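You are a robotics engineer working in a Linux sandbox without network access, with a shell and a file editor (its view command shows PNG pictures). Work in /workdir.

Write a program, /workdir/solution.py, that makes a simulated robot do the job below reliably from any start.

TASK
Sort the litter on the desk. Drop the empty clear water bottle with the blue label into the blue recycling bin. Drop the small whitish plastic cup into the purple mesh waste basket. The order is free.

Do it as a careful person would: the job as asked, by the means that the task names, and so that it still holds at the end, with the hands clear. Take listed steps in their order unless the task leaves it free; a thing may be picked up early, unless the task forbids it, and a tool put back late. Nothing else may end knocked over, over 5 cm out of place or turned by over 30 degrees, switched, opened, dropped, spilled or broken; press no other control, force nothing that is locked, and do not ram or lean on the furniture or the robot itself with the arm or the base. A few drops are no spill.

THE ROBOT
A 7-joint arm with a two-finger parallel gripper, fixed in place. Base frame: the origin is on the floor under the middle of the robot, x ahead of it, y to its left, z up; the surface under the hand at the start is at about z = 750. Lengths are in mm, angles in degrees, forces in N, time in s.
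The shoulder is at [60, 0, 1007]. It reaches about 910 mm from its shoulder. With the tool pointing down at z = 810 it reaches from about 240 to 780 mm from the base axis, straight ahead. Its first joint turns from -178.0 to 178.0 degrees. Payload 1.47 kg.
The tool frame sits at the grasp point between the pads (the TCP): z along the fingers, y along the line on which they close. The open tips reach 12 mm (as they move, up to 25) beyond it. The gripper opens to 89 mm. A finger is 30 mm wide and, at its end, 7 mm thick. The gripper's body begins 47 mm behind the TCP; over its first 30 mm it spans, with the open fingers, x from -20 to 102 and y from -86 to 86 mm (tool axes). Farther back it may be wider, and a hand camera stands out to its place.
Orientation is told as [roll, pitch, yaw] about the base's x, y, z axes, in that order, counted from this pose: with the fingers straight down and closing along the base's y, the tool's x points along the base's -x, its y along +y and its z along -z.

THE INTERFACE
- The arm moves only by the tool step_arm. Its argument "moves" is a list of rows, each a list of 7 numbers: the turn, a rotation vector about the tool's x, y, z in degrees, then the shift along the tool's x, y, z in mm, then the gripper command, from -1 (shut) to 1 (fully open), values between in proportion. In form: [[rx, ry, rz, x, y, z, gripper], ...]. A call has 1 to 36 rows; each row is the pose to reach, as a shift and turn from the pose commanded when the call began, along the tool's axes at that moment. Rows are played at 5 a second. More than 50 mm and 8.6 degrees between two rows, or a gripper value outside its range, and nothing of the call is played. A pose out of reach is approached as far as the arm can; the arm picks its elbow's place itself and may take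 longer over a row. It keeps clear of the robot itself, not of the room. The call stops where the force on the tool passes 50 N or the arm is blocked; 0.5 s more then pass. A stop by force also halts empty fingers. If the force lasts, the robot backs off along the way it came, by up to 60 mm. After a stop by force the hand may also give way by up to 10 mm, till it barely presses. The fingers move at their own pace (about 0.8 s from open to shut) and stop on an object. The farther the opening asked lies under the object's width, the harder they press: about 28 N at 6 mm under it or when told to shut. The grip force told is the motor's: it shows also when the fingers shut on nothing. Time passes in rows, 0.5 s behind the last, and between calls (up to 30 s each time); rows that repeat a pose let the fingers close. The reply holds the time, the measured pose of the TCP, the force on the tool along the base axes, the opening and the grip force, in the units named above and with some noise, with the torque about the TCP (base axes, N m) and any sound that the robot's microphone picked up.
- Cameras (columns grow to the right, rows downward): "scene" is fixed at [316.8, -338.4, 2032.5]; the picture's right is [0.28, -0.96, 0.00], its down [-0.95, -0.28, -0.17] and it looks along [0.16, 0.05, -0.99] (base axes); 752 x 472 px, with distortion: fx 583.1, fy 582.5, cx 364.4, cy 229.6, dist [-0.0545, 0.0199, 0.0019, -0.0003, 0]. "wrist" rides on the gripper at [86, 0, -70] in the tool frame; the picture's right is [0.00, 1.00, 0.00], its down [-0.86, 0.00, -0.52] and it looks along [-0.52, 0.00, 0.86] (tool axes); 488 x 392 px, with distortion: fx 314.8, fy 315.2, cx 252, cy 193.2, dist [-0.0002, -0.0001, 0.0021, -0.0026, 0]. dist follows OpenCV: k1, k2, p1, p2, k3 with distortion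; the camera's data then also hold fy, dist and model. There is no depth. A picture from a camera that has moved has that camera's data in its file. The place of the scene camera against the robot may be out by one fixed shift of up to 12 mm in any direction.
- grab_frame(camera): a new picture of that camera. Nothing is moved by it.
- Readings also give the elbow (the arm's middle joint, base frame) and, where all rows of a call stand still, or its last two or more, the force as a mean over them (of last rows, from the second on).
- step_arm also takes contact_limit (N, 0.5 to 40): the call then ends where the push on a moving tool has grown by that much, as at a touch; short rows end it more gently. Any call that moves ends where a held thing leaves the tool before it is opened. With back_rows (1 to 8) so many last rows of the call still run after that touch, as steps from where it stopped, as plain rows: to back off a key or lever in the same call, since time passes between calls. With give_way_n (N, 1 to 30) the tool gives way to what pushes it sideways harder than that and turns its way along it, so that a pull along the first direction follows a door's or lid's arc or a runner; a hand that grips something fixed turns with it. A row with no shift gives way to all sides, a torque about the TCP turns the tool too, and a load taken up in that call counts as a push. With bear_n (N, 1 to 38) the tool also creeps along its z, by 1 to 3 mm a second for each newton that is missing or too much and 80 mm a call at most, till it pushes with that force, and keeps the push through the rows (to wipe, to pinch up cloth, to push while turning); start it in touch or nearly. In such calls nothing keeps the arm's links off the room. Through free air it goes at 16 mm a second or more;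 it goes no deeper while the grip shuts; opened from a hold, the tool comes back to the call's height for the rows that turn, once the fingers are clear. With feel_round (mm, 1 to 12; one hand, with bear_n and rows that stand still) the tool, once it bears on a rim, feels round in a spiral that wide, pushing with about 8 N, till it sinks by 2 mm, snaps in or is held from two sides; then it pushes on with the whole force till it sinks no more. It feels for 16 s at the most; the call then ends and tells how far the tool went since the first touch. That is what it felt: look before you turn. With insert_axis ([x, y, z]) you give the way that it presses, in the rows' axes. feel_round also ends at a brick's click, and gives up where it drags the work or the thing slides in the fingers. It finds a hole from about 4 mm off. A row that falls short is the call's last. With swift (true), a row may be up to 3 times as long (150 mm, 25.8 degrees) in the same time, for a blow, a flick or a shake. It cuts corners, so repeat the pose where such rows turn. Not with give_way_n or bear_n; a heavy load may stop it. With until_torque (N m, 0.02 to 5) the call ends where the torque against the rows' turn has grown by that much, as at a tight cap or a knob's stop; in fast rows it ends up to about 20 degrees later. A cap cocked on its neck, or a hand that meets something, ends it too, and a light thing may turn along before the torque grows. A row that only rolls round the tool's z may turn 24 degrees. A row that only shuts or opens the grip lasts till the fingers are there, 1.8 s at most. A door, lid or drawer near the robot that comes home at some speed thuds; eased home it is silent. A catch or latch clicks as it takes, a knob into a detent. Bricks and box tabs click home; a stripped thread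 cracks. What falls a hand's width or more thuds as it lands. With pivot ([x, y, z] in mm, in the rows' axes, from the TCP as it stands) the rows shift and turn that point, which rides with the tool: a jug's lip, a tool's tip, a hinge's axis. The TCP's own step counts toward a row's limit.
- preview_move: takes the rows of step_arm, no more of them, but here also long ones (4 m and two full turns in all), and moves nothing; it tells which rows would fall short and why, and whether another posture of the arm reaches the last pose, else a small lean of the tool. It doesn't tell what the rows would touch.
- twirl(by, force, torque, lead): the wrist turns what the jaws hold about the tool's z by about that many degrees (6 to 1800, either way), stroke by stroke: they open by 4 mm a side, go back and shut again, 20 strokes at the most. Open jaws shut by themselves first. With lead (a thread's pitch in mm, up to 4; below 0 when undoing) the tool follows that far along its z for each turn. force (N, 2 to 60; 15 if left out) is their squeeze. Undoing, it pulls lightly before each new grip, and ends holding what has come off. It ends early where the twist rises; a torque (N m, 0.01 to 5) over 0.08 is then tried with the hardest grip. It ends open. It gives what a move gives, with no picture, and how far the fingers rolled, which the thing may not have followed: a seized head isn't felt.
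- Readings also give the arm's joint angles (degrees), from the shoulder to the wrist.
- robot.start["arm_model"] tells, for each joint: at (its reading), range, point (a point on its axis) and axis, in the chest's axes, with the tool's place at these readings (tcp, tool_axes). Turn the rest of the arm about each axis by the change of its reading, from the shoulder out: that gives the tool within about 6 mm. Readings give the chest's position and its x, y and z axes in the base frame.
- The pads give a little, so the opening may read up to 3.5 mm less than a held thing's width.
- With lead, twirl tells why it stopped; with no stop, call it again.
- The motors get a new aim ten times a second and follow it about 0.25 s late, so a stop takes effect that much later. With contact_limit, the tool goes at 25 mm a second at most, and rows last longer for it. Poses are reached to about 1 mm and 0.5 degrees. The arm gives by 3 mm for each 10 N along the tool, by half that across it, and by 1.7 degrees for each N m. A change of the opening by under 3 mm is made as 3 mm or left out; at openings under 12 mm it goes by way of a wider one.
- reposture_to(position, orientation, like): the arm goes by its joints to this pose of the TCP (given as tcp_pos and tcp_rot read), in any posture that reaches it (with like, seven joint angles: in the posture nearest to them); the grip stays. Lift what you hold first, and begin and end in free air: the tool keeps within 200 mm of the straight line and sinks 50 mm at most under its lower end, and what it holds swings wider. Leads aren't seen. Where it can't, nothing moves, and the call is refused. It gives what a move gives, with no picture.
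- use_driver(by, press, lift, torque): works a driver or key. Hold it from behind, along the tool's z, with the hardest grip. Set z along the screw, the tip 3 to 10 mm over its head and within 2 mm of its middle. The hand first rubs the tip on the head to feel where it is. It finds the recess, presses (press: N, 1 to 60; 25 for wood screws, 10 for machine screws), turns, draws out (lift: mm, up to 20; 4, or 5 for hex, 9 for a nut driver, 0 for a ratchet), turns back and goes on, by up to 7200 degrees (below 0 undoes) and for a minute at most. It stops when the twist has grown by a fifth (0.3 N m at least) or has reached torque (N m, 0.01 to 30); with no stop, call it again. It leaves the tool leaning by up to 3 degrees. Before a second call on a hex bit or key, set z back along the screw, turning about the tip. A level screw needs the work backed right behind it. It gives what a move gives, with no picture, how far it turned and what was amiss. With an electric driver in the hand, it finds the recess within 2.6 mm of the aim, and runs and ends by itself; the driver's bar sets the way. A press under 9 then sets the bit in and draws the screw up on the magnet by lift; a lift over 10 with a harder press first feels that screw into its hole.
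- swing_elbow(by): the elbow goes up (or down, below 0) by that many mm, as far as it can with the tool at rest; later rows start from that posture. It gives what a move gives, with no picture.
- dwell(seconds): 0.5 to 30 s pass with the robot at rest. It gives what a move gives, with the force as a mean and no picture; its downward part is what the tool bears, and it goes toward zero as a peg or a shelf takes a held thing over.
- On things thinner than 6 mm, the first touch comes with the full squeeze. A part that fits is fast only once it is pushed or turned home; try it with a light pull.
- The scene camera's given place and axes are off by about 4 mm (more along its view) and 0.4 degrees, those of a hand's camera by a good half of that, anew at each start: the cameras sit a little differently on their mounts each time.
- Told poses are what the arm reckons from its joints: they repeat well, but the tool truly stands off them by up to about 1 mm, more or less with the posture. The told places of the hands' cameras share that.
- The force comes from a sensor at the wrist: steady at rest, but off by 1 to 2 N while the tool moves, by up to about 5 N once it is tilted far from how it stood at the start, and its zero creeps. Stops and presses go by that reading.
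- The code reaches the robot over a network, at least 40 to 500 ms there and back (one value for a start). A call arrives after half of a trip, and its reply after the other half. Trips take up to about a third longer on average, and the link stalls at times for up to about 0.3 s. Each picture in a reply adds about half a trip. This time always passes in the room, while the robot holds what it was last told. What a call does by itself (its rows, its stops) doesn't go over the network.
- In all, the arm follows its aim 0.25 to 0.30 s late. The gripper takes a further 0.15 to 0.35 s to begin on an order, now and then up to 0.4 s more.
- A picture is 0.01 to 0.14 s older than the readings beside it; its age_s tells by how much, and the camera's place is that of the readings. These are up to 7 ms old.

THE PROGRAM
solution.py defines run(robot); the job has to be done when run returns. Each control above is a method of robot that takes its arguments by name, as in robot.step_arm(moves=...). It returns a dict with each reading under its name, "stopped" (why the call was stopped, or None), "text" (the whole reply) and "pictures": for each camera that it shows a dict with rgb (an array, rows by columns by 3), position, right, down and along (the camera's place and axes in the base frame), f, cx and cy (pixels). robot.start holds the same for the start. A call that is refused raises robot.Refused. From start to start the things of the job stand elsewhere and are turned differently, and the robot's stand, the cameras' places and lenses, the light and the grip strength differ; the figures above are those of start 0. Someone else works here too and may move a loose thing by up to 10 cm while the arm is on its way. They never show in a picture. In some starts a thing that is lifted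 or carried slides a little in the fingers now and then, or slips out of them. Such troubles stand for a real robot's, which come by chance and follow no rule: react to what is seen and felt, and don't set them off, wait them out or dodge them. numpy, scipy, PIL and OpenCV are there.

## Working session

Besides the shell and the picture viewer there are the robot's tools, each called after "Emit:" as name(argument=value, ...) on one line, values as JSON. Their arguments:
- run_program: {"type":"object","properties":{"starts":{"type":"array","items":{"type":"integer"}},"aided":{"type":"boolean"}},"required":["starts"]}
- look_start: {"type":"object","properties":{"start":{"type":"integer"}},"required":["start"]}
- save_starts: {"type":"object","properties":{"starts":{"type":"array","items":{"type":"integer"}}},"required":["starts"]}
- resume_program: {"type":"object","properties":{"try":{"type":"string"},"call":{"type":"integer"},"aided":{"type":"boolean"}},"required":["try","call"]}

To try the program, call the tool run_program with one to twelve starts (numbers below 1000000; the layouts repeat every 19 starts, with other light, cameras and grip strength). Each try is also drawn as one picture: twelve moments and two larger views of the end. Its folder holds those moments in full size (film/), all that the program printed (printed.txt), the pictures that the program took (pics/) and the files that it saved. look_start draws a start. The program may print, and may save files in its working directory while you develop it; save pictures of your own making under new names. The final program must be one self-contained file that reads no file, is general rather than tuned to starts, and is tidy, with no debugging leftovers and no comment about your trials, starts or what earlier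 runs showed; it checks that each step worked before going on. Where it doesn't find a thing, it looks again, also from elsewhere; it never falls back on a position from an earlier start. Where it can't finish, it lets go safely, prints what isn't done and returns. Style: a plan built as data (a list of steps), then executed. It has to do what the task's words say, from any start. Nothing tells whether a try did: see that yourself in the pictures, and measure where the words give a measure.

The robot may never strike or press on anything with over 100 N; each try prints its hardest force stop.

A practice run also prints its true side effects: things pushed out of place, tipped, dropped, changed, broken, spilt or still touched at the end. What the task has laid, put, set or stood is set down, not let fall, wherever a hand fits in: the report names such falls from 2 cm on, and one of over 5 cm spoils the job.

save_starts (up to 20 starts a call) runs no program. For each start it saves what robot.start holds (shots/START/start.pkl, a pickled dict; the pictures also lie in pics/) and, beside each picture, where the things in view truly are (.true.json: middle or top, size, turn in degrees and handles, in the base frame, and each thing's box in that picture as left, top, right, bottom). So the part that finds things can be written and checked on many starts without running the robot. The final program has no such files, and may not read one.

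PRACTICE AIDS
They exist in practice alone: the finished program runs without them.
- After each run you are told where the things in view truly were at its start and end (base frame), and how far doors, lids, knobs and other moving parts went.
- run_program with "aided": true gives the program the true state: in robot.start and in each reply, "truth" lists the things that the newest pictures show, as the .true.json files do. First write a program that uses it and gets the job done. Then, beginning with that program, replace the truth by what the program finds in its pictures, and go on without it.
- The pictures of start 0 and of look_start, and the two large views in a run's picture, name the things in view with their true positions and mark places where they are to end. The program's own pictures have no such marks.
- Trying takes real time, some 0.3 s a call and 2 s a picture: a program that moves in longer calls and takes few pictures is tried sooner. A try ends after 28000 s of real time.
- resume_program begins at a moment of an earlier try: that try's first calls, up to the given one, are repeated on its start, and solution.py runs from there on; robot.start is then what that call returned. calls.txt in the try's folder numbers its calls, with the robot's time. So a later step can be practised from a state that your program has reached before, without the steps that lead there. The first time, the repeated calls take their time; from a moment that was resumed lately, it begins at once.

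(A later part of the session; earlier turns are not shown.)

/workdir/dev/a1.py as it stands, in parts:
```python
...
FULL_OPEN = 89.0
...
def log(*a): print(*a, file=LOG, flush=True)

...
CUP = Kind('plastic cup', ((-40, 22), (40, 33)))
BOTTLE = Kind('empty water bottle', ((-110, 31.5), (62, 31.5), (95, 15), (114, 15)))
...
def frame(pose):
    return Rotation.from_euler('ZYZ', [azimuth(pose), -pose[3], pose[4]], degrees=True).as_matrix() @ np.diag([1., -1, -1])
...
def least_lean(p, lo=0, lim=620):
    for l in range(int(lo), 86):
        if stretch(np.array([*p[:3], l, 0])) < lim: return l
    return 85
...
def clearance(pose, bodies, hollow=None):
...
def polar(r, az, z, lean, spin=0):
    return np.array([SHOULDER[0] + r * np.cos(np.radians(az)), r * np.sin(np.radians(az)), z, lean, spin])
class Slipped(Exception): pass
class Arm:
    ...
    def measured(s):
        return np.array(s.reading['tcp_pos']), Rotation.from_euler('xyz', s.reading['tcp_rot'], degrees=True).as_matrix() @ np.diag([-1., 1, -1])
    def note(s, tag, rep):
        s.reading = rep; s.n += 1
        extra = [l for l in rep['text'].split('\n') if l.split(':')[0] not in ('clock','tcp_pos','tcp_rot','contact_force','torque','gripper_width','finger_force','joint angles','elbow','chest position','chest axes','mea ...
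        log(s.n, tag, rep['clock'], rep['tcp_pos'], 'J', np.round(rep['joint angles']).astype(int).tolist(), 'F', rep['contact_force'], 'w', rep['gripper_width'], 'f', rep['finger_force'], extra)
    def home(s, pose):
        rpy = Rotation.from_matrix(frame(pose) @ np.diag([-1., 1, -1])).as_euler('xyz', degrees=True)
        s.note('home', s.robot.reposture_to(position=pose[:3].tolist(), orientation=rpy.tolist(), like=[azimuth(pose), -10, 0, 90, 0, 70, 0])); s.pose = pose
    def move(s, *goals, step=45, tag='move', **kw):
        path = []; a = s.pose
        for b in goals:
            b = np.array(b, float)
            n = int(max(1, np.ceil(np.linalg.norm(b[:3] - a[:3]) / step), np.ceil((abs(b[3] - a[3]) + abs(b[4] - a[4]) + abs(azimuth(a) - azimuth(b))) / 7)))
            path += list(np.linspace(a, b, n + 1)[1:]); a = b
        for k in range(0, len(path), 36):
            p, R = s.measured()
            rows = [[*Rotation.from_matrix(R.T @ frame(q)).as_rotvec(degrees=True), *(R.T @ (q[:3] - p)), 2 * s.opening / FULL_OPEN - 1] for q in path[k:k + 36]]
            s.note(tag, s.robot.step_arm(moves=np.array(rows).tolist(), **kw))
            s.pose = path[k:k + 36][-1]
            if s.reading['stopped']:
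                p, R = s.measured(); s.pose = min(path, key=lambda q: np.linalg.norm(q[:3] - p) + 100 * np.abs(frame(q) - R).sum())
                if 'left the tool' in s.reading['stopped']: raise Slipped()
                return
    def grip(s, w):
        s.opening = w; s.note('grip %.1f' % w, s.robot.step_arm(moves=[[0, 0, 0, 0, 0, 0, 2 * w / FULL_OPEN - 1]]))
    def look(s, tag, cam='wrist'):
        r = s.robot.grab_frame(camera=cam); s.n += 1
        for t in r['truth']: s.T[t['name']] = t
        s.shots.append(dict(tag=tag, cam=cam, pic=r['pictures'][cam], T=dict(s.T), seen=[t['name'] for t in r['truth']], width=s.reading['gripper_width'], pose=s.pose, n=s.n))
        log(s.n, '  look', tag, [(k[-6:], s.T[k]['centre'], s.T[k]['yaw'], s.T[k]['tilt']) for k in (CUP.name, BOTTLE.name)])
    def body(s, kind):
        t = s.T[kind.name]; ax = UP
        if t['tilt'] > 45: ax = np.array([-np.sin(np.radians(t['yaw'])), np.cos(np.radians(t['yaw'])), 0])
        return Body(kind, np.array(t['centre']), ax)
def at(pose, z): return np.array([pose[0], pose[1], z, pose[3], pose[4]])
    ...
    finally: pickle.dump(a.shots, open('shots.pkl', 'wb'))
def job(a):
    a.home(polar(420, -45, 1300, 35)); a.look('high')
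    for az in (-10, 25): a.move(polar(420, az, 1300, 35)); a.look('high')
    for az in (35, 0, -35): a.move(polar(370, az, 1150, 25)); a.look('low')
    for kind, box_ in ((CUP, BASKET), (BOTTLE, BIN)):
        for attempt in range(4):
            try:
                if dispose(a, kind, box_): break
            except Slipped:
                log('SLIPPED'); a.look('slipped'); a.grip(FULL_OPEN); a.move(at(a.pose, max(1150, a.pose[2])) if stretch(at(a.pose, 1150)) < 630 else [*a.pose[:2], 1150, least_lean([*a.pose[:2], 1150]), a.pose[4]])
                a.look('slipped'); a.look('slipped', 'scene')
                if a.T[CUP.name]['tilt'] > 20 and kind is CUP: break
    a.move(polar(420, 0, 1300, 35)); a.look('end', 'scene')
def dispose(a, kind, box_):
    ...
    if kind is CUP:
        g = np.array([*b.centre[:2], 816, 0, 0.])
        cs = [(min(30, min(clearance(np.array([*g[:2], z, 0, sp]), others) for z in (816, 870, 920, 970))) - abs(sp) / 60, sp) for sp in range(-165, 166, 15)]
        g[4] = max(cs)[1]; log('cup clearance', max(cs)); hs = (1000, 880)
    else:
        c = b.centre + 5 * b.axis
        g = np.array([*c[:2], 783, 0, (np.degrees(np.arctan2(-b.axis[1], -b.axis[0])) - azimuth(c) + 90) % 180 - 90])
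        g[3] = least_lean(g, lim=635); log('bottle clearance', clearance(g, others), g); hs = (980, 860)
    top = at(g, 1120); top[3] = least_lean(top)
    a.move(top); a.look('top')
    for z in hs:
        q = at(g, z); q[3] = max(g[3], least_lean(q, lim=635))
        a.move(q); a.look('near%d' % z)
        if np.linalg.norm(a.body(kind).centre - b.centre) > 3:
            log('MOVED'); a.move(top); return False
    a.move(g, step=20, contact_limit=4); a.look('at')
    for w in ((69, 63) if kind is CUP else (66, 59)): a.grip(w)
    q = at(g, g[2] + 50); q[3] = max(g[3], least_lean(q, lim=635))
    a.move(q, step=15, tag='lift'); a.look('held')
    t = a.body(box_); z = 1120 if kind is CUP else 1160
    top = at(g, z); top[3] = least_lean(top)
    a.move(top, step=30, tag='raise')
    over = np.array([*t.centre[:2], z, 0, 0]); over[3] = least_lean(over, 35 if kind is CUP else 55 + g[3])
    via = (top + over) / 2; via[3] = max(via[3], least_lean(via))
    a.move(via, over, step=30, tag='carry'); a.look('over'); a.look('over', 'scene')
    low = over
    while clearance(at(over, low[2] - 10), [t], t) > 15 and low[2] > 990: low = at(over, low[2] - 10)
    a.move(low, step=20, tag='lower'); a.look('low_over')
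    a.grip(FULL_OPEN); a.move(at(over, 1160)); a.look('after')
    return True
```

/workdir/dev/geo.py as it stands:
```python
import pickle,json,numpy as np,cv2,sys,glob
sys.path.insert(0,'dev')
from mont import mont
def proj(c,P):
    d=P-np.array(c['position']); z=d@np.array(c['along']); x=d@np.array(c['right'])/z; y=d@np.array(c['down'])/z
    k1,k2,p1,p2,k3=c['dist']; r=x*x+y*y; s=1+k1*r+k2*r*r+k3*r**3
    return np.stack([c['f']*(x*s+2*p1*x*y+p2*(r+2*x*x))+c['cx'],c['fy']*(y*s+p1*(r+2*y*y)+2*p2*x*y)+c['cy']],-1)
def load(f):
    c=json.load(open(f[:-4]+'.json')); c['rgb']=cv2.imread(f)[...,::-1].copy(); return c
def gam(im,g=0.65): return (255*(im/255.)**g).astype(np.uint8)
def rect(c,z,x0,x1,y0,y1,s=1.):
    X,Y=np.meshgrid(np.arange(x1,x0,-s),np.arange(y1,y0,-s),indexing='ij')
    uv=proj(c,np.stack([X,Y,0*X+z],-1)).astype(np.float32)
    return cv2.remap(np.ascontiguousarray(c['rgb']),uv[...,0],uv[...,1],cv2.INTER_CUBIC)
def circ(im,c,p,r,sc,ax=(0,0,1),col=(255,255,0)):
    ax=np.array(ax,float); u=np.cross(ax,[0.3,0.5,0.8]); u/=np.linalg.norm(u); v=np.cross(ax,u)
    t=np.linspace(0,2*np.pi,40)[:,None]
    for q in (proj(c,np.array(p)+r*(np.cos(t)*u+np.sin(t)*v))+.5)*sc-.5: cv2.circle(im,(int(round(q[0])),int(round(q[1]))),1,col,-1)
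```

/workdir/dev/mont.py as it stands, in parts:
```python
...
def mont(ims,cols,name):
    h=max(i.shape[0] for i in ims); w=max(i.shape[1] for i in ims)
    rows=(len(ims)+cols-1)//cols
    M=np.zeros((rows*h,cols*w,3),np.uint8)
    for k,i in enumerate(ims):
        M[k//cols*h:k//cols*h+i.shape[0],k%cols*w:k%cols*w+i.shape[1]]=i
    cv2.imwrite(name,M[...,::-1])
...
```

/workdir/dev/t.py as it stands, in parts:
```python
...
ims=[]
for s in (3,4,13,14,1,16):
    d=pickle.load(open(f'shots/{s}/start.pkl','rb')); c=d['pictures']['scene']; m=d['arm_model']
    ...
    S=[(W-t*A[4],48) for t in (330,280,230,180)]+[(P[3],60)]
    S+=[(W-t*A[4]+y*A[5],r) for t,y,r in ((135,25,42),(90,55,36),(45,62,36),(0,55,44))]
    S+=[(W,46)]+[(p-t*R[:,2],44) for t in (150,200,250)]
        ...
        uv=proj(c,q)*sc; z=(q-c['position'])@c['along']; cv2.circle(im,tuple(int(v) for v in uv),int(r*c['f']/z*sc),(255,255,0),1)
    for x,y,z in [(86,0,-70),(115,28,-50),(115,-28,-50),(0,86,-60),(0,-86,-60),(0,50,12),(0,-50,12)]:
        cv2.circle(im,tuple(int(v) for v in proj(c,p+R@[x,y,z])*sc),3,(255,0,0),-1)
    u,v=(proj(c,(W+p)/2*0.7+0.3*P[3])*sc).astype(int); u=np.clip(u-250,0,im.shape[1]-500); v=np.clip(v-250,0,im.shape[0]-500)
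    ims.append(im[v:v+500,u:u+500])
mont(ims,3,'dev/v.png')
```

View /workdir/dev/v.png

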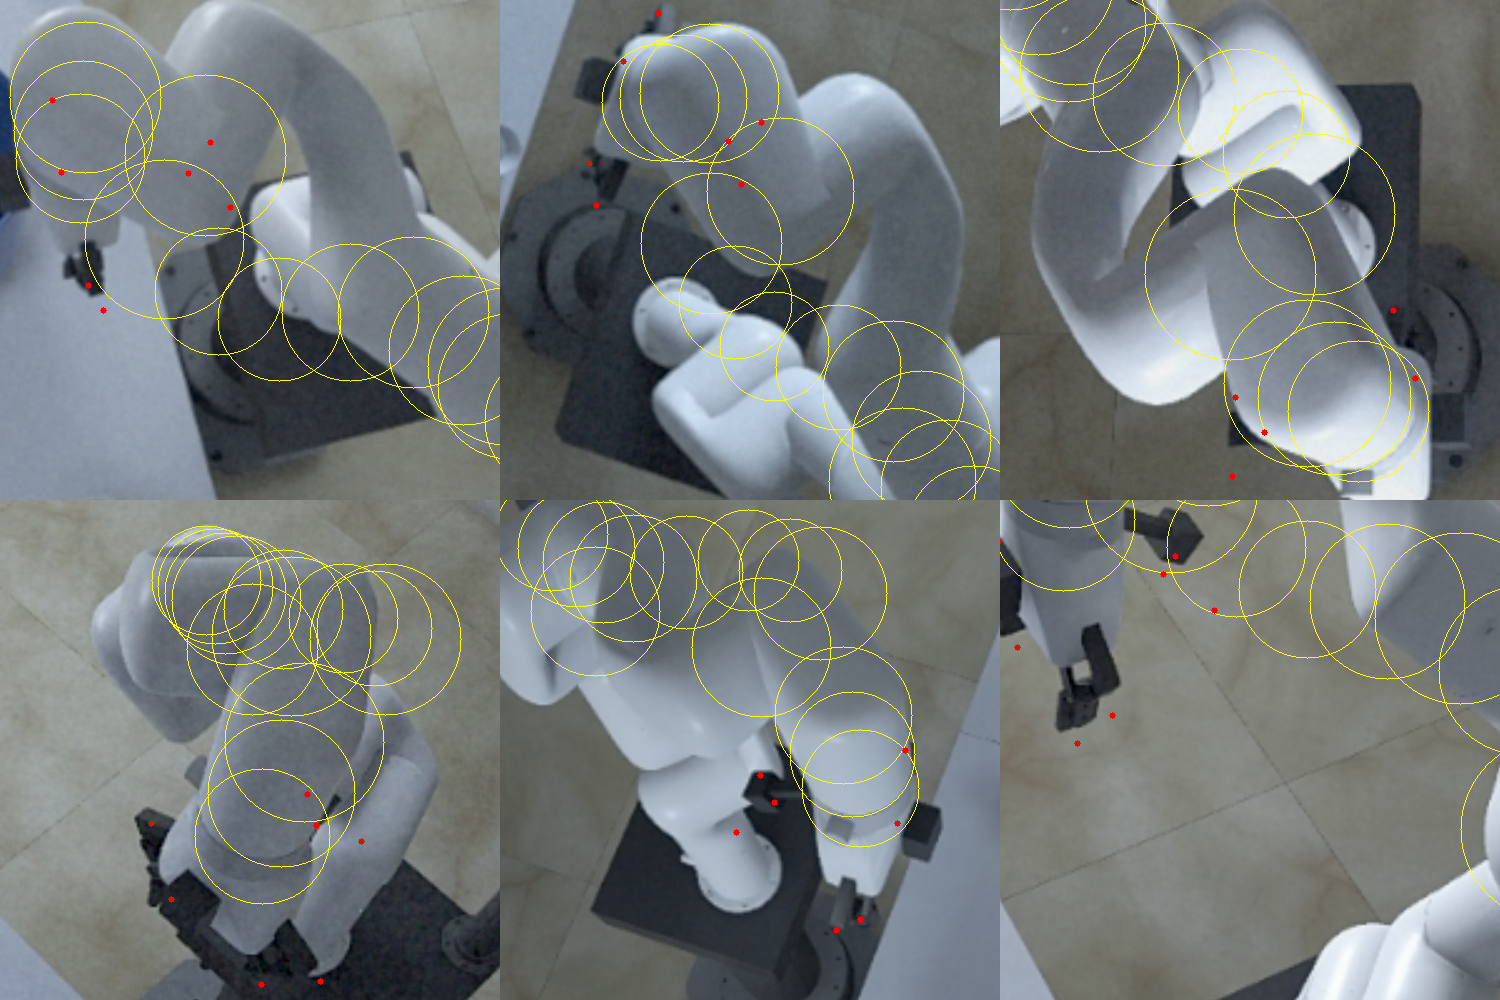

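```bash
cd /workdir; python3 - <<'E'
s=open('dev/t.py').read()
s=s.replace("((135,25,42),(90,55,36),(45,62,36),(0,55,44))","((140,-25,42),(105,-55,36),(70,-75,33),(35,-82,33),(0,-75,40),(0,-35,42))")
s=s.replace("for x,y,z in [(86,0,-70),(115,28,-50),(115,-28,-50),(0,86,-60),(0,-86,-60),(0,50,12),(0,-50,12)]:\n        cv2.circle(im,tuple(int(v) for v in proj(c,p+R@[x,y,z])*sc),3,(255,0,0),-1)",
"""for B,col in ((((70,112),(-22,22),(-105,-62)),(255,0,0)),(((-65,-35),(-22,22),(-120,-80)),(0,255,0)),(((-20,20),(-86,86),(-110,-47)),(0,255,255))):
        C=np.array([[x,y,z] for x in B[0] for y in B[1] for z in B[2]]); U=(proj(c,p+C@R.T)*sc).astype(int)
        for i in range(8):
            for j in (1,2,4): cv2.line(im,tuple(U[i]),tuple(U[i^j]),col,1)""")
s=s.replace("(3,4,13,14,1,16)","(3,4,13,8,1,16,17,0)").replace("mont(ims,3","mont(ims,4").replace("(W+p)/2*0.7+0.3*P[3]","W*0.45+p*.55").replace("u-250","u-200").replace("v-250","v-200").replace("-500","-400").replace("+500","+400").replace("sc=2.5","sc=2.0")
open('dev/t.py','w').write(s)
E
python3 dev/t.py
```

```text
(no output)
```

View /workdir/dev/v.png

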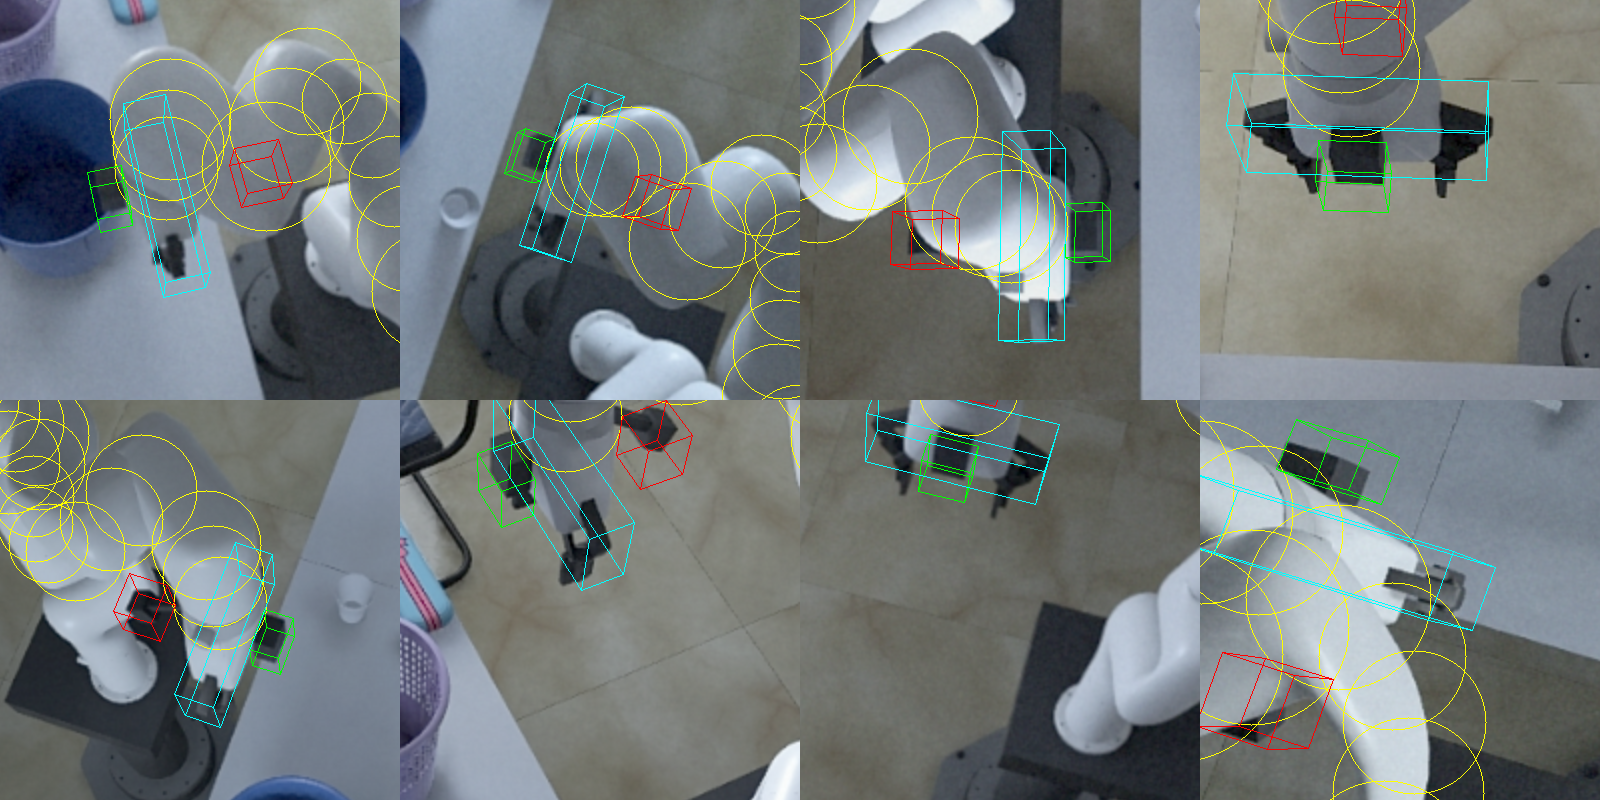

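```bash
cd /workdir; python3 - <<'E'
s=open('dev/a1.py').read()
old=s[s.index("        for k in range(0, len(path), 36):"):s.index("    def grip(")]
new='''        while path:
            p, R = s.measured(); part = path[:36]
            rows = [[*Rotation.from_matrix(R.T @ frame(q)).as_rotvec(degrees=True), *(R.T @ (q[:3] - p)), 2 * s.opening / FULL_OPEN - 1] for q in part]
            s.note(tag, s.robot.step_arm(moves=np.array(rows).tolist(), **kw))
            k = len(part) - 1
            if s.reading['stopped']:
                p, R = s.measured(); k = int(np.argmin([np.linalg.norm(q[:3] - p) + 100 * np.abs(frame(q) - R).sum() for q in part]))
                s.pose = part[k]
                if 'left the tool' not in s.reading['stopped']: return
                s.look('event'); s.note('dwell', s.robot.dwell(seconds=1)); s.look('event')
                if s.reading['finger_force'] < 1: raise Slipped()
                log('STILL HELD'); path = path[k:]
            else:
                s.pose = part[k]; path = path[36:]
'''
s=s.replace(old,new).replace("((69, 63) if kind is CUP else (66, 59))","((68, 62) if kind is CUP else (65, 56))").replace("816","819")
s=s.replace("    top = at(g, 1120); top[3] = least_lean(top)\n    a.move(top); a.look('top')","    if kind is BOTTLE and clearance(g, others) < 70: log('SKIP'); return True\n    top = at(g, 1120); top[3] = least_lean(top)\n    a.move(top); a.look('top')")
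s=s.replace("log('MOVED'); a.move(top);","log('MOVED'); a.move(top); a.look('top');")
s=s.replace("a.look('over'); a.look('over', 'scene')","a.look('over')").replace("; a.look('end', 'scene')","")
s=s.replace("if a.T[CUP.name]['tilt'] > 20 and kind is CUP: break","if a.T[CUP.name]['tilt'] > 20 and kind is CUP or a.T[kind.name]['centre'][2] < 700: break")
s=s.replace("[(k[-6:], s.T[k]['centre'], s.T[k]['yaw'], s.T[k]['tilt']) for k in (CUP.name, BOTTLE.name)]","*[(s.T[k]['centre'], s.T[k]['yaw'], s.T[k]['tilt']) for k in (CUP.name, BOTTLE.name)]")
open('dev/a1.py','w').write(s)
E
cp dev/a1.py solution.py
```

```text
(no output)
```

Emit:
run_program(starts=[1,2,3,4,5,6,7,11,12,13,14,16], aided=true)

```text
start 1: the program ran to its end; ended at 101 s after 61 calls; force stops 0; side effects: none; picture: runs/006_start1/film.png
truly, at the start (base frame, mm): empty water bottle middle [660.0, 219.0, 781.0], turned 89.0 degrees; recycling bin middle [491.0, -268.0, 885.0], turned -162.0 degrees; plastic cup middle [430.0, 249.0, 790.0], turned -149.0 degrees; waste basket middle [607.0, -559.0, 872.0], turned -176.0 degrees
truly, at the end (base frame, mm): empty water bottle middle [505.0, -280.0, 856.0], turned -15.0 degrees; recycling bin middle [491.0, -268.0, 885.0], turned -162.0 degrees; plastic cup middle [625.0, -567.0, 794.0], turned 118.0 degrees; waste basket middle [607.0, -559.0, 872.0], turned -176.0 degrees
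truly, parts that move: fan rotor turns from 0 (shut) to 360 (open) degrees: -0 at the start, -0 to -0 on the way, -0 at the end; fan head turns from -6 (shut) to 35 (open) degrees: -0.3 at the start, -0.3 to -0.3 on the way, -0.3 at the end; fan speed dial turns from 0 (shut) to 90 (open) degrees: 0 at the start, 0 to 0 on the way, 0 at the end; fan clip lever turns from 0 (shut) to 26 (open) degrees: -0 at the start, -0 to -0 on the way, -0 at the end; small power strip switch turns from -12 (shut) to 12 (open) degrees: 12 at the start, 12 to 12 on the way, 12 at the end

start 2: the program ran to its end; ended at 69 s after 41 calls; force stops 0; side effects: none; picture: runs/006_start2/film.png
truly, at the start (base frame, mm): empty water bottle middle [610.0, 219.0, 781.0], turned 89.0 degrees; recycling bin middle [558.0, 15.0, 885.0], turned 3.0 degrees; plastic cup middle [431.0, 228.0, 790.0], turned 84.0 degrees; waste basket middle [502.0, -555.0, 872.0], turned -106.0 degrees
truly, at the end (base frame, mm): empty water bottle middle [610.0, 219.0, 781.0], turned 89.0 degrees; recycling bin middle [558.0, 15.0, 885.0], turned 3.0 degrees; plastic cup middle [497.0, -555.0, 794.0], turned 4.0 degrees; waste basket middle [502.0, -555.0, 872.0], turned -106.0 degrees
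truly, parts that move: small power strip switch turns from -12 (shut) to 12 (open) degrees: 12 at the start, 12 to 12 on the way, 12 at the end; fan rotor turns from 0 (shut) to 360 (open) degrees: -0 at the start, -0 to -0 on the way, -0 at the end; fan head turns from -6 (shut) to 35 (open) degrees: -0.3 at the start, -0.3 to -0.3 on the way, -0.3 at the end; fan speed dial turns from 0 (shut) to 90 (open) degrees: 0 at the start, 0 to 0 on the way, 0 at the end; fan clip lever turns from 0 (shut) to 26 (open) degrees: -0 at the start, -0 to -0 on the way, -0 at the end

start 3: the program ran to its end; ended at 89 s after 53 calls; force stops 0; side effects: none; picture: runs/006_start3/film.png
truly, at the start (base frame, mm): empty water bottle middle [610.0, 269.0, 781.0], turned 89.0 degrees; recycling bin middle [497.0, -164.0, 885.0], turned 78.0 degrees; plastic cup middle [397.0, 249.0, 790.0], turned 104.0 degrees; waste basket middle [527.0, -464.0, 872.0], turned -69.0 degrees
truly, at the end (base frame, mm): empty water bottle middle [510.0, -176.0, 855.0], turned -1.0 degrees; recycling bin middle [497.0, -164.0, 885.0], turned 78.0 degrees; plastic cup middle [518.0, -439.0, 800.0], turned 32.0 degrees; waste basket middle [527.0, -464.0, 872.0], turned -69.0 degrees
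truly, parts that move: small power strip switch turns from -12 (shut) to 12 (open) degrees: 12 at the start, 12 to 12 on the way, 12 at the end; fan rotor turns from 0 (shut) to 360 (open) degrees: -0 at the start, -0 to -0 on the way, -0 at the end; fan head turns from -6 (shut) to 35 (open) degrees: -0.3 at the start, -0.3 to -0.3 on the way, -0.3 at the end; fan speed dial turns from 0 (shut) to 90 (open) degrees: 0 at the start, 0 to 0 on the way, 0 at the end; fan clip lever turns from 0 (shut) to 26 (open) degrees: -0 at the start, -0 to -0 on the way, -0 at the end

start 4: the program ran to its end; ended at 75 s after 53 calls; force stops 0; side effects: none; picture: runs/006_start4/film.png
truly, at the start (base frame, mm): empty water bottle middle [710.0, 169.0, 781.0], turned 89.0 degrees; recycling bin middle [629.0, -242.0, 885.0], turned 88.0 degrees; plastic cup middle [398.0, -149.0, 790.0], turned 91.0 degrees; waste basket middle [645.0, -533.0, 872.0], turned 82.0 degrees
truly, at the end (base frame, mm): empty water bottle middle [652.0, -244.0, 858.0], turned -4.0 degrees; recycling bin middle [629.0, -242.0, 885.0], turned 88.0 degrees; plastic cup middle [645.0, -538.0, 794.0], turned 23.0 degrees; waste basket middle [645.0, -533.0, 872.0], turned 82.0 degrees
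truly, parts that move: fan rotor turns from 0 (shut) to 360 (open) degrees: -0 at the start, -0 to -0 on the way, -0 at the end; fan head turns from -6 (shut) to 35 (open) degrees: -0.3 at the start, -0.3 to -0.3 on the way, -0.3 at the end; fan speed dial turns from 0 (shut) to 90 (open) degrees: 0 at the start, 0 to 0 on the way, 0 at the end; fan clip lever turns from 0 (shut) to 26 (open) degrees: -0 at the start, -0 to -0 on the way, -0 at the end; small power strip switch turns from -12 (shut) to 12 (open) degrees: 12 at the start, 12 to 12 on the way, 12 at the end

start 5: the program ran to its end; ended at 102 s after 61 calls; force stops 0; side effects: none; picture: runs/006_start5/film.png
truly, at the start (base frame, mm): empty water bottle middle [660.0, 169.0, 781.0], turned 89.0 degrees; recycling bin middle [610.0, -200.0, 885.0], turned -90.0 degrees; plastic cup middle [425.0, -265.0, 790.0], turned 75.0 degrees; waste basket middle [588.0, -604.0, 872.0], turned -171.0 degrees
truly, at the end (base frame, mm): empty water bottle middle [625.0, -208.0, 855.0], turned -1.0 degrees; recycling bin middle [610.0, -200.0, 885.0], turned -90.0 degrees; plastic cup middle [588.0, -593.0, 794.0], turned 105.0 degrees; waste basket middle [588.0, -604.0, 872.0], turned -171.0 degrees
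truly, parts that move: fan rotor turns from 0 (shut) to 360 (open) degrees: -0 at the start, -0 to -0 on the way, -0 at the end; fan head turns from -6 (shut) to 35 (open) degrees: -0.3 at the start, -0.3 to -0.3 on the way, -0.3 at the end; fan clip lever turns from 0 (shut) to 26 (open) degrees: -0 at the start, -0 to -0 on the way, -0 at the end; fan speed dial turns from 0 (shut) to 90 (open) degrees: 0 at the start, 0 to 0 on the way, 0 at the end; small power strip switch turns from -12 (shut) to 12 (open) degrees: 12 at the start, 12 to 12 on the way, 12 at the end

start 6: the program ran to its end; ended at 48 s after 33 calls; force stops 0; side effects: none; picture: runs/006_start6/film.png
truly, at the start (base frame, mm): empty water bottle middle [610.0, 269.0, 781.0], turned 89.0 degrees; recycling bin middle [466.0, -32.0, 885.0], turned -141.0 degrees; plastic cup middle [383.0, 273.0, 790.0], turned 42.0 degrees; waste basket middle [526.0, -423.0, 872.0], turned -62.0 degrees
truly, at the end (base frame, mm): empty water bottle middle [610.0, 269.0, 781.0], turned 89.0 degrees; recycling bin middle [466.0, -32.0, 885.0], turned -141.0 degrees; plastic cup middle [535.0, -409.0, 794.0], turned -60.0 degrees; waste basket middle [526.0, -423.0, 872.0], turned -62.0 degrees
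truly, parts that move: small power strip switch turns from -12 (shut) to 12 (open) degrees: 12 at the start, 12 to 12 on the way, 12 at the end; fan rotor turns from 0 (shut) to 360 (open) degrees: -0 at the start, -0 to -0 on the way, -0 at the end; fan head turns from -6 (shut) to 35 (open) degrees: -0.3 at the start, -0.3 to -0.3 on the way, -0.3 at the end; fan speed dial turns from 0 (shut) to 90 (open) degrees: 0 at the start, 0 to 0 on the way, 0 at the end; fan clip lever turns from 0 (shut) to 26 (open) degrees: -0 at the start, -0 to -0 on the way, -0 at the end

start 7: the program ran to its end; ended at 73 s after 53 calls; force stops 0; side effects: none; picture: runs/006_start7/film.png
truly, at the start (base frame, mm): empty water bottle middle [710.0, 169.0, 781.0], turned 89.0 degrees; recycling bin middle [626.0, -200.0, 885.0], turned -91.0 degrees; plastic cup middle [450.0, 58.0, 790.0], turned 159.0 degrees; waste basket middle [622.0, -595.0, 872.0], turned 127.0 degrees
truly, at the end (base frame, mm): empty water bottle middle [641.0, -207.0, 854.0], turned -1.0 degrees; recycling bin middle [626.0, -200.0, 885.0], turned -91.0 degrees; plastic cup middle [633.0, -606.0, 794.0], turned 88.0 degrees; waste basket middle [622.0, -595.0, 872.0], turned 127.0 degrees
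truly, parts that move: fan rotor turns from 0 (shut) to 360 (open) degrees: -0 at the start, -0 to -0 on the way, -0 at the end; fan head turns from -6 (shut) to 35 (open) degrees: -0.3 at the start, -0.3 to -0.3 on the way, -0.3 at the end; fan speed dial turns from 0 (shut) to 90 (open) degrees: 0 at the start, 0 to 0 on the way, 0 at the end; fan clip lever turns from 0 (shut) to 26 (open) degrees: -0 at the start, -0 to -0 on the way, -0 at the end; small power strip switch turns from -12 (shut) to 12 (open) degrees: 12 at the start, 12 to 12 on the way, 12 at the end

start 11: the program ran to its end; ended at 89 s after 61 calls; force stops 0; side effects: none; picture: runs/006_start11/film.png
truly, at the start (base frame, mm): empty water bottle middle [660.0, 219.0, 781.0], turned 89.0 degrees; recycling bin middle [610.0, -150.0, 885.0], turned -90.0 degrees; plastic cup middle [416.0, -152.0, 790.0], turned 114.0 degrees; waste basket middle [584.0, -444.0, 872.0], turned -105.0 degrees
truly, at the end (base frame, mm): empty water bottle middle [630.0, -146.0, 856.0], turned -11.0 degrees; recycling bin middle [610.0, -150.0, 885.0], turned -90.0 degrees; plastic cup middle [585.0, -443.0, 794.0], turned 40.0 degrees; waste basket middle [584.0, -444.0, 872.0], turned -105.0 degrees
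truly, parts that move: fan rotor turns from 0 (shut) to 360 (open) degrees: -0 at the start, -0 to -0 on the way, -0 at the end; fan head turns from -6 (shut) to 35 (open) degrees: -0.3 at the start, -0.3 to -0.3 on the way, -0.3 at the end; fan speed dial turns from 0 (shut) to 90 (open) degrees: 0 at the start, 0 to 0 on the way, 0 at the end; fan clip lever turns from 0 (shut) to 26 (open) degrees: -0 at the start, -0 to -0 on the way, -0 at the end; small power strip switch turns from -12 (shut) to 12 (open) degrees: 12 at the start, 12 to 12 on the way, 12 at the end

start 12: the program ran to its end; ended at 49 s after 33 calls; force stops 0; side effects: none; picture: runs/006_start12/film.png
truly, at the start (base frame, mm): empty water bottle middle [610.0, 219.0, 781.0], turned 89.0 degrees; recycling bin middle [488.0, -76.0, 885.0], turned -115.0 degrees; plastic cup middle [414.0, 228.0, 790.0], turned 89.0 degrees; waste basket middle [525.0, -495.0, 872.0], turned 0.0 degrees
truly, at the end (base frame, mm): empty water bottle middle [610.0, 219.0, 781.0], turned 89.0 degrees; recycling bin middle [488.0, -76.0, 885.0], turned -115.0 degrees; plastic cup middle [511.0, -494.0, 794.0], turned 12.0 degrees; waste basket middle [525.0, -495.0, 872.0], turned 0.0 degrees
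truly, parts that move: small power strip switch turns from -12 (shut) to 12 (open) degrees: 12 at the start, 12 to 12 on the way, 12 at the end; fan rotor turns from 0 (shut) to 360 (open) degrees: -0 at the start, -0 to -0 on the way, -0 at the end; fan head turns from -6 (shut) to 35 (open) degrees: -0.3 at the start, -0.3 to -0.3 on the way, -0.3 at the end; fan speed dial turns from 0 (shut) to 90 (open) degrees: 0 at the start, 0 to 0 on the way, 0 at the end; fan clip lever turns from 0 (shut) to 26 (open) degrees: -0 at the start, -0 to -0 on the way, -0 at the end

start 13: the program ran to its end; ended at 71 s after 53 calls; force stops 0; side effects: none; picture: runs/006_start13/film.png
truly, at the start (base frame, mm): empty water bottle middle [660.0, 219.0, 781.0], turned 89.0 degrees; recycling bin middle [610.0, -150.0, 885.0], turned -90.0 degrees; plastic cup middle [421.0, 80.0, 790.0], turned 172.0 degrees; waste basket middle [571.0, -510.0, 872.0], turned -103.0 degrees
truly, at the end (base frame, mm): empty water bottle middle [628.0, -157.0, 856.0], turned 5.0 degrees; recycling bin middle [610.0, -150.0, 885.0], turned -90.0 degrees; plastic cup middle [567.0, -484.0, 799.0], turned 127.0 degrees; waste basket middle [571.0, -510.0, 872.0], turned -103.0 degrees
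truly, parts that move: fan rotor turns from 0 (shut) to 360 (open) degrees: -0 at the start, -0 to -0 on the way, -0 at the end; fan head turns from -6 (shut) to 35 (open) degrees: -0.3 at the start, -0.3 to -0.3 on the way, -0.3 at the end; fan speed dial turns from 0 (shut) to 90 (open) degrees: 0 at the start, 0 to 0 on the way, 0 at the end; fan clip lever turns from 0 (shut) to 26 (open) degrees: -0 at the start, -0 to -0 on the way, -0 at the end; small power strip switch turns from -12 (shut) to 12 (open) degrees: 12 at the start, 12 to 12 on the way, 12 at the end

start 14: the program ran to its end; ended at 107 s after 60 calls; force stops 0; side effects: cup broken; picture: runs/006_start14/film.png
truly, at the start (base frame, mm): empty water bottle middle [710.0, 269.0, 781.0], turned 89.0 degrees; recycling bin middle [620.0, -26.0, 885.0], turned 77.0 degrees; plastic cup middle [479.0, 215.0, 790.0], turned -90.0 degrees; waste basket middle [583.0, -374.0, 872.0], turned 76.0 degrees
truly, at the end (base frame, mm): empty water bottle middle [710.0, 269.0, 781.0], turned 89.0 degrees; recycling bin middle [620.0, -26.0, 885.0], turned 77.0 degrees; plastic cup middle [518.0, 269.0, 790.0], turned -90.0 degrees; waste basket middle [583.0, -374.0, 872.0], turned 76.0 degrees
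truly, parts that move: small power strip switch turns from -12 (shut) to 12 (open) degrees: 12 at the start, 12 to 12 on the way, 12 at the end; fan rotor turns from 0 (shut) to 360 (open) degrees: -0 at the start, -0 to -0 on the way, -0 at the end; fan head turns from -6 (shut) to 35 (open) degrees: -0.3 at the start, -0.3 to -0.3 on the way, -0.3 at the end; fan speed dial turns from 0 (shut) to 90 (open) degrees: 0 at the start, 0 to 0 on the way, 0 at the end; fan clip lever turns from 0 (shut) to 26 (open) degrees: -0 at the start, -0 to -0 on the way, -0 at the end

start 16: the program ran to its end; ended at 72 s after 41 calls; force stops 0; side effects: none; picture: runs/006_start16/film.png
truly, at the start (base frame, mm): empty water bottle middle [610.0, 219.0, 781.0], turned 89.0 degrees; recycling bin middle [540.0, -71.0, 885.0], turned -175.0 degrees; plastic cup middle [335.0, -84.0, 790.0], turned -149.0 degrees; waste basket middle [464.0, -353.0, 872.0], turned 73.0 degrees
truly, at the end (base frame, mm): empty water bottle middle [610.0, 219.0, 781.0], turned 89.0 degrees; recycling bin middle [540.0, -71.0, 885.0], turned -175.0 degrees; plastic cup middle [465.0, -353.0, 794.0], turned -84.0 degrees; waste basket middle [464.0, -353.0, 872.0], turned 73.0 degrees
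truly, parts that move: fan rotor turns from 0 (shut) to 360 (open) degrees: -0 at the start, -0 to -0 on the way, -0 at the end; fan head turns from -6 (shut) to 35 (open) degrees: -0.3 at the start, -0.3 to -0.3 on the way, -0.3 at the end; fan speed dial turns from 0 (shut) to 90 (open) degrees: 0 at the start, 0 to 0 on the way, 0 at the end; fan clip lever turns from 0 (shut) to 26 (open) degrees: -0 at the start, -0 to -0 on the way, -0 at the end
```

```bash
cd /workdir; for d in runs/006_*; do echo == $d $(grep -E "grip (62|56)" $d/log.txt | sed 's/.*\] w/w/' | cut -c1-60); grep -E -A4 "stopped|leant|crack" $d/log.txt | cut -c1-250 | sed 's/J \[[^]]*\]//;s/; the commanded.*//'; grep -E "MOVED|SKIP" $d/log.txt | tr '\n' ' '; done
```

```text
== runs/006_start1 w 64.0 f 4.7 [] w 58.8 f 7.4 []
MOVED == runs/006_start11 w 64.0 f 5.3 [] w 58.9 f 8.1 []
MOVED == runs/006_start12 w 64.0 f 4.2 []
SKIP == runs/006_start13 w 63.6 f 4.3 [] w 58.5 f 8.1 []
== runs/006_start14 w 61.3 f 23.0 [] w 61.9 f 0.1 []
31 lift 53.7 [517.4, 268.5, 827.6]  F [0.1, 0.0, 0.1] w 62.4 f 0.1 ['heard: crack', 'stopped in row 1: the held thing left the tool
32   look event ([518.0, 269.0, 790.0], -90.0, 0) ([710.0, 269.0, 781.0], 89.0, 90)
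33 dwell 56.6 [517.5, 268.7, 827.7]  F [0.1, -0.2, -0.2] w 62.4 f 0.1 []
34   look event ([518.0, 269.0, 790.0], -90.0, 0) ([710.0, 269.0, 781.0], 89.0, 90)
SLIPPED
MOVED SKIP == runs/006_start16 w 64.4 f 4.3 []
MOVED SKIP == runs/006_start2 w 63.2 f 3.9 []
MOVED SKIP == runs/006_start3 w 64.0 f 4.6 [] w 58.8 f 8.0 []
== runs/006_start4 w 64.0 f 4.0 [] w 58.8 f 7.4 []
== runs/006_start5 w 64.5 f 5.0 [] w 58.9 f 7.4 []
MOVED == runs/006_start6 w 63.6 f 3.1 []
SKIP == runs/006_start7 w 63.9 f 3.6 [] w 59.1 f 5.4 []
```

```bash
cd /workdir; sed -n '20,60p' runs/006_start14/log.txt | cut -c1-190 | sed 's/J \[[^]]*\]//;s/; the commanded.*//;s/(\[710.*//' | head -42;  grep -h "grip 68" runs/006*/log.txt | sed 's/.*F/F/'
```

```text
MOVED
19 move 35.7 [478.3, 216.0, 1119.0]  F [0.0, -0.1, -0.3] w 88.8 f 0.2 []
20   look top ([518.0, 269.0, 790.0], -90.0, 0) 
cup clearance (30.0, 0)
21 move 37.9 [518.7, 268.6, 1120.7]  F [0.3, -0.2, -0.3] w 88.8 f 0.1 []
22   look top ([518.0, 269.0, 790.0], -90.0, 0) 
23 move 40.4 [517.1, 269.3, 1000.2]  F [0.3, 0.1, 0.2] w 88.8 f 0.0 []
24   look near1000 ([518.0, 269.0, 790.0], -90.0, 0) 
25 move 43.0 [519.0, 269.0, 879.5]  F [-0.2, -0.1, -0.2] w 88.8 f 0.1 []
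26   look near880 ([518.0, 269.0, 790.0], -90.0, 0) 
27 move 47.6 [517.4, 268.7, 818.8]  F [0.2, -0.3, 0.0] w 88.8 f 0.0 []
28   look at ([518.0, 269.0, 790.0], -90.0, 0) 
29 grip 68.0 50.6 [517.4, 268.7, 819.0]  F [0.2, -0.2, 0.0] w 68.0 f 0.0 []
30 grip 62.0 52.4 [517.7, 269.0, 820.2]  F [-0.7, -0.8, 3.6] w 61.3 f 23.0 []
31 lift 53.7 [517.4, 268.5, 827.6]  F [0.1, 0.0, 0.1] w 62.4 f 0.1 ['heard: crack', 'stopped in row 1: the held thing left the tool
32   look event ([518.0, 269.0, 790.0], -90.0, 0) 
33 dwell 56.6 [517.5, 268.7, 827.7]  F [0.1, -0.2, -0.2] w 62.4 f 0.1 []
34   look event ([518.0, 269.0, 790.0], -90.0, 0) 
SLIPPED
35   look slipped ([518.0, 269.0, 790.0], -90.0, 0) 
36 grip 89.0 60.3 [517.5, 268.7, 827.7]  F [0.1, -0.1, -0.2] w 88.8 f 0.0 []
37 move 63.2 [517.6, 268.4, 1150.7]  F [-0.1, -0.2, -0.2] w 88.8 f 0.0 []
38   look slipped ([518.0, 269.0, 790.0], -90.0, 0) 
39   look slipped ([518.0, 269.0, 790.0], -90.0, 0) 
cup clearance (30.0, 0)
40 move 66.1 [517.9, 269.3, 1119.9]  F [0.1, 0.4, 0.3] w 88.8 f 0.2 []
41   look top ([518.0, 269.0, 790.0], -90.0, 0) 
42 move 68.6 [518.0, 269.6, 999.7]  F [0.5, 0.4, -0.4] w 88.8 f 0.1 []
43   look near1000 ([518.0, 269.0, 790.0], -90.0, 0) 
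44 move 72.0 [518.1, 269.4, 879.8]  F [0.2, -0.1, -0.2] w 88.8 f 0.1 []
45   look near880 ([518.0, 269.0, 790.0], -90.0, 0) 
46 move 76.4 [517.5, 268.1, 819.7]  F [-0.1, -0.2, 0.1] w 88.8 f 0.1 []
47   look at ([518.0, 269.0, 790.0], -90.0, 0) 
48 grip 68.0 79.2 [517.6, 268.0, 820.1]  F [0.0, -0.2, 0.0] w 68.0 f 0.1 []
49 grip 62.0 80.9 [517.6, 268.0, 820.1]  F [-0.1, -0.1, 0.0] w 61.9 f 0.1 []
50 lift 82.9 [518.3, 268.9, 868.9]  F [0.0, -0.2, -0.2] w 61.9 f 0.0 []
51   look held ([518.0, 269.0, 790.0], -90.0, 0) 
52 raise 86.6 [517.8, 270.0, 1119.1]  F [0.1, -0.7, -0.3] w 61.9 f 0.0 []
53 carry 92.9 [584.5, -372.8, 1121.6]  F [0.1, 0.1, 0.0] w 61.9 f 0.1 []
54   look over ([518.0, 269.0, 790.0], -90.0, 0) 
55 lower 96.2 [582.2, -373.8, 989.4]  F [0.0, 0.0, 0.0] w 61.9 f 0.1 []
F [0.0, 0.2, 0.1] w 68.1 f 0.0 []
F [-0.1, 0.2, 0.2] w 67.9 f 0.0 []
F [0.0, -0.6, -0.1] w 68.0 f 0.2 []
F [0.1, -0.3, -0.2] w 68.1 f 0.1 []
F [0.2, -0.2, 0.0] w 68.0 f 0.0 []
F [0.0, -0.2, 0.0] w 68.0 f 0.1 []
F [0.3, -0.4, 0.0] w 68.0 f 0.0 []
F [0.0, 0.2, -0.2] w 68.0 f 0.0 []
F [-0.1, -0.1, 0.1] w 68.0 f 0.0 []
F [-0.4, 0.0, 0.6] w 68.0 f 0.1 []
F [-0.1, -0.3, 0.2] w 67.9 f 0.0 []
F [0.1, 0.2, 0.0] w 68.1 f 0.0 []
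F [-0.2, 0.0, 0.0] w 68.1 f 0.1 []
```

```bash
cd /workdir; python3 - <<'E'
s=open('dev/a1.py').read()
s=s[:s.index("def job(a):")]+'''
VARIANTS = [(819, (68, 62)), (819, (68, 63.5)), (819, (68, 65, 62)), (826, (68, 62)), (812, (68, 62)), (819, (67, 64))]
def job(a):
    rng = np.random.default_rng(int(abs(a.reading['pictures']['scene']['position'][0]) * 10))
    def cup():
        t = [t for t in a.reading['truth'] if t['name'] == CUP.name][0]; return np.array(t['centre']), t
    a.home(polar(370, 15, 1150, 25)); a.look('x'); c = a.body(CUP).centre
    a.move([*c[:2], 1000, 0, 0], [*c[:2], 880, 0, 0]); a.note('d', a.robot.dwell(seconds=3)); a.look('x')
    for k in range(60):
        v = int(rng.integers(len(VARIANTS))); z, ws = VARIANTS[v]
        c, t = cup(); off = rng.uniform(-1.5, 1.5, 2); g = np.array([*(c[:2] + off), z, 0, rng.uniform(-20, 20)])
        if k == 0: a.move(at(g, 880))
        a.move(g, step=20); rs = []
        yaw = np.degrees(np.arctan2(*a.measured()[1][1::-1, 1])) - t['yaw']
        for w in ws: a.grip(w); rs.append(a.reading)
        p, R = a.measured()
        a.note('updown', a.robot.step_arm(moves=[[0, 0, 0, 0, 0, -h, 2 * a.opening / FULL_OPEN - 1] for h in (5, 15, 25, 25, 25)])); rs.append(a.reading); zc = cup()[0][2]
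        a.move(at(g, z + 0.5), step=10); rs.append(a.reading)
        a.grip(80); rs.append(a.reading)
        ev = [('crack' in r['text'], bool(r['stopped']), r['finger_force'] > 8) for r in rs]
        log('TRIAL', v, z, ws[-1], 'yaw %.0f' % (yaw % 180), 'off', off.round(1), 'w', [r['gripper_width'] for r in rs[-4:-1]], 'f', [r['finger_force'] for r in rs[-4:-1]], 'Fz', rs[-4]['contact_force'][2], 'zc', zc, 'EVENT' if np.any(ev) else '', np.argwhere(ev).tolist())
        if any(e[0] for e in ev) or cup()[1]['tilt'] > 5: break
    a.grip(89); a.move(at(g, 950))
'''
s=s.replace("                s.look('event'); s.note('dwell', s.robot.dwell(seconds=1)); s.look('event')\n                if s.reading['finger_force'] < 1: raise Slipped()\n","                return\n")
open('solution.py','w').write(s)
E
```

```text
(no output)
```

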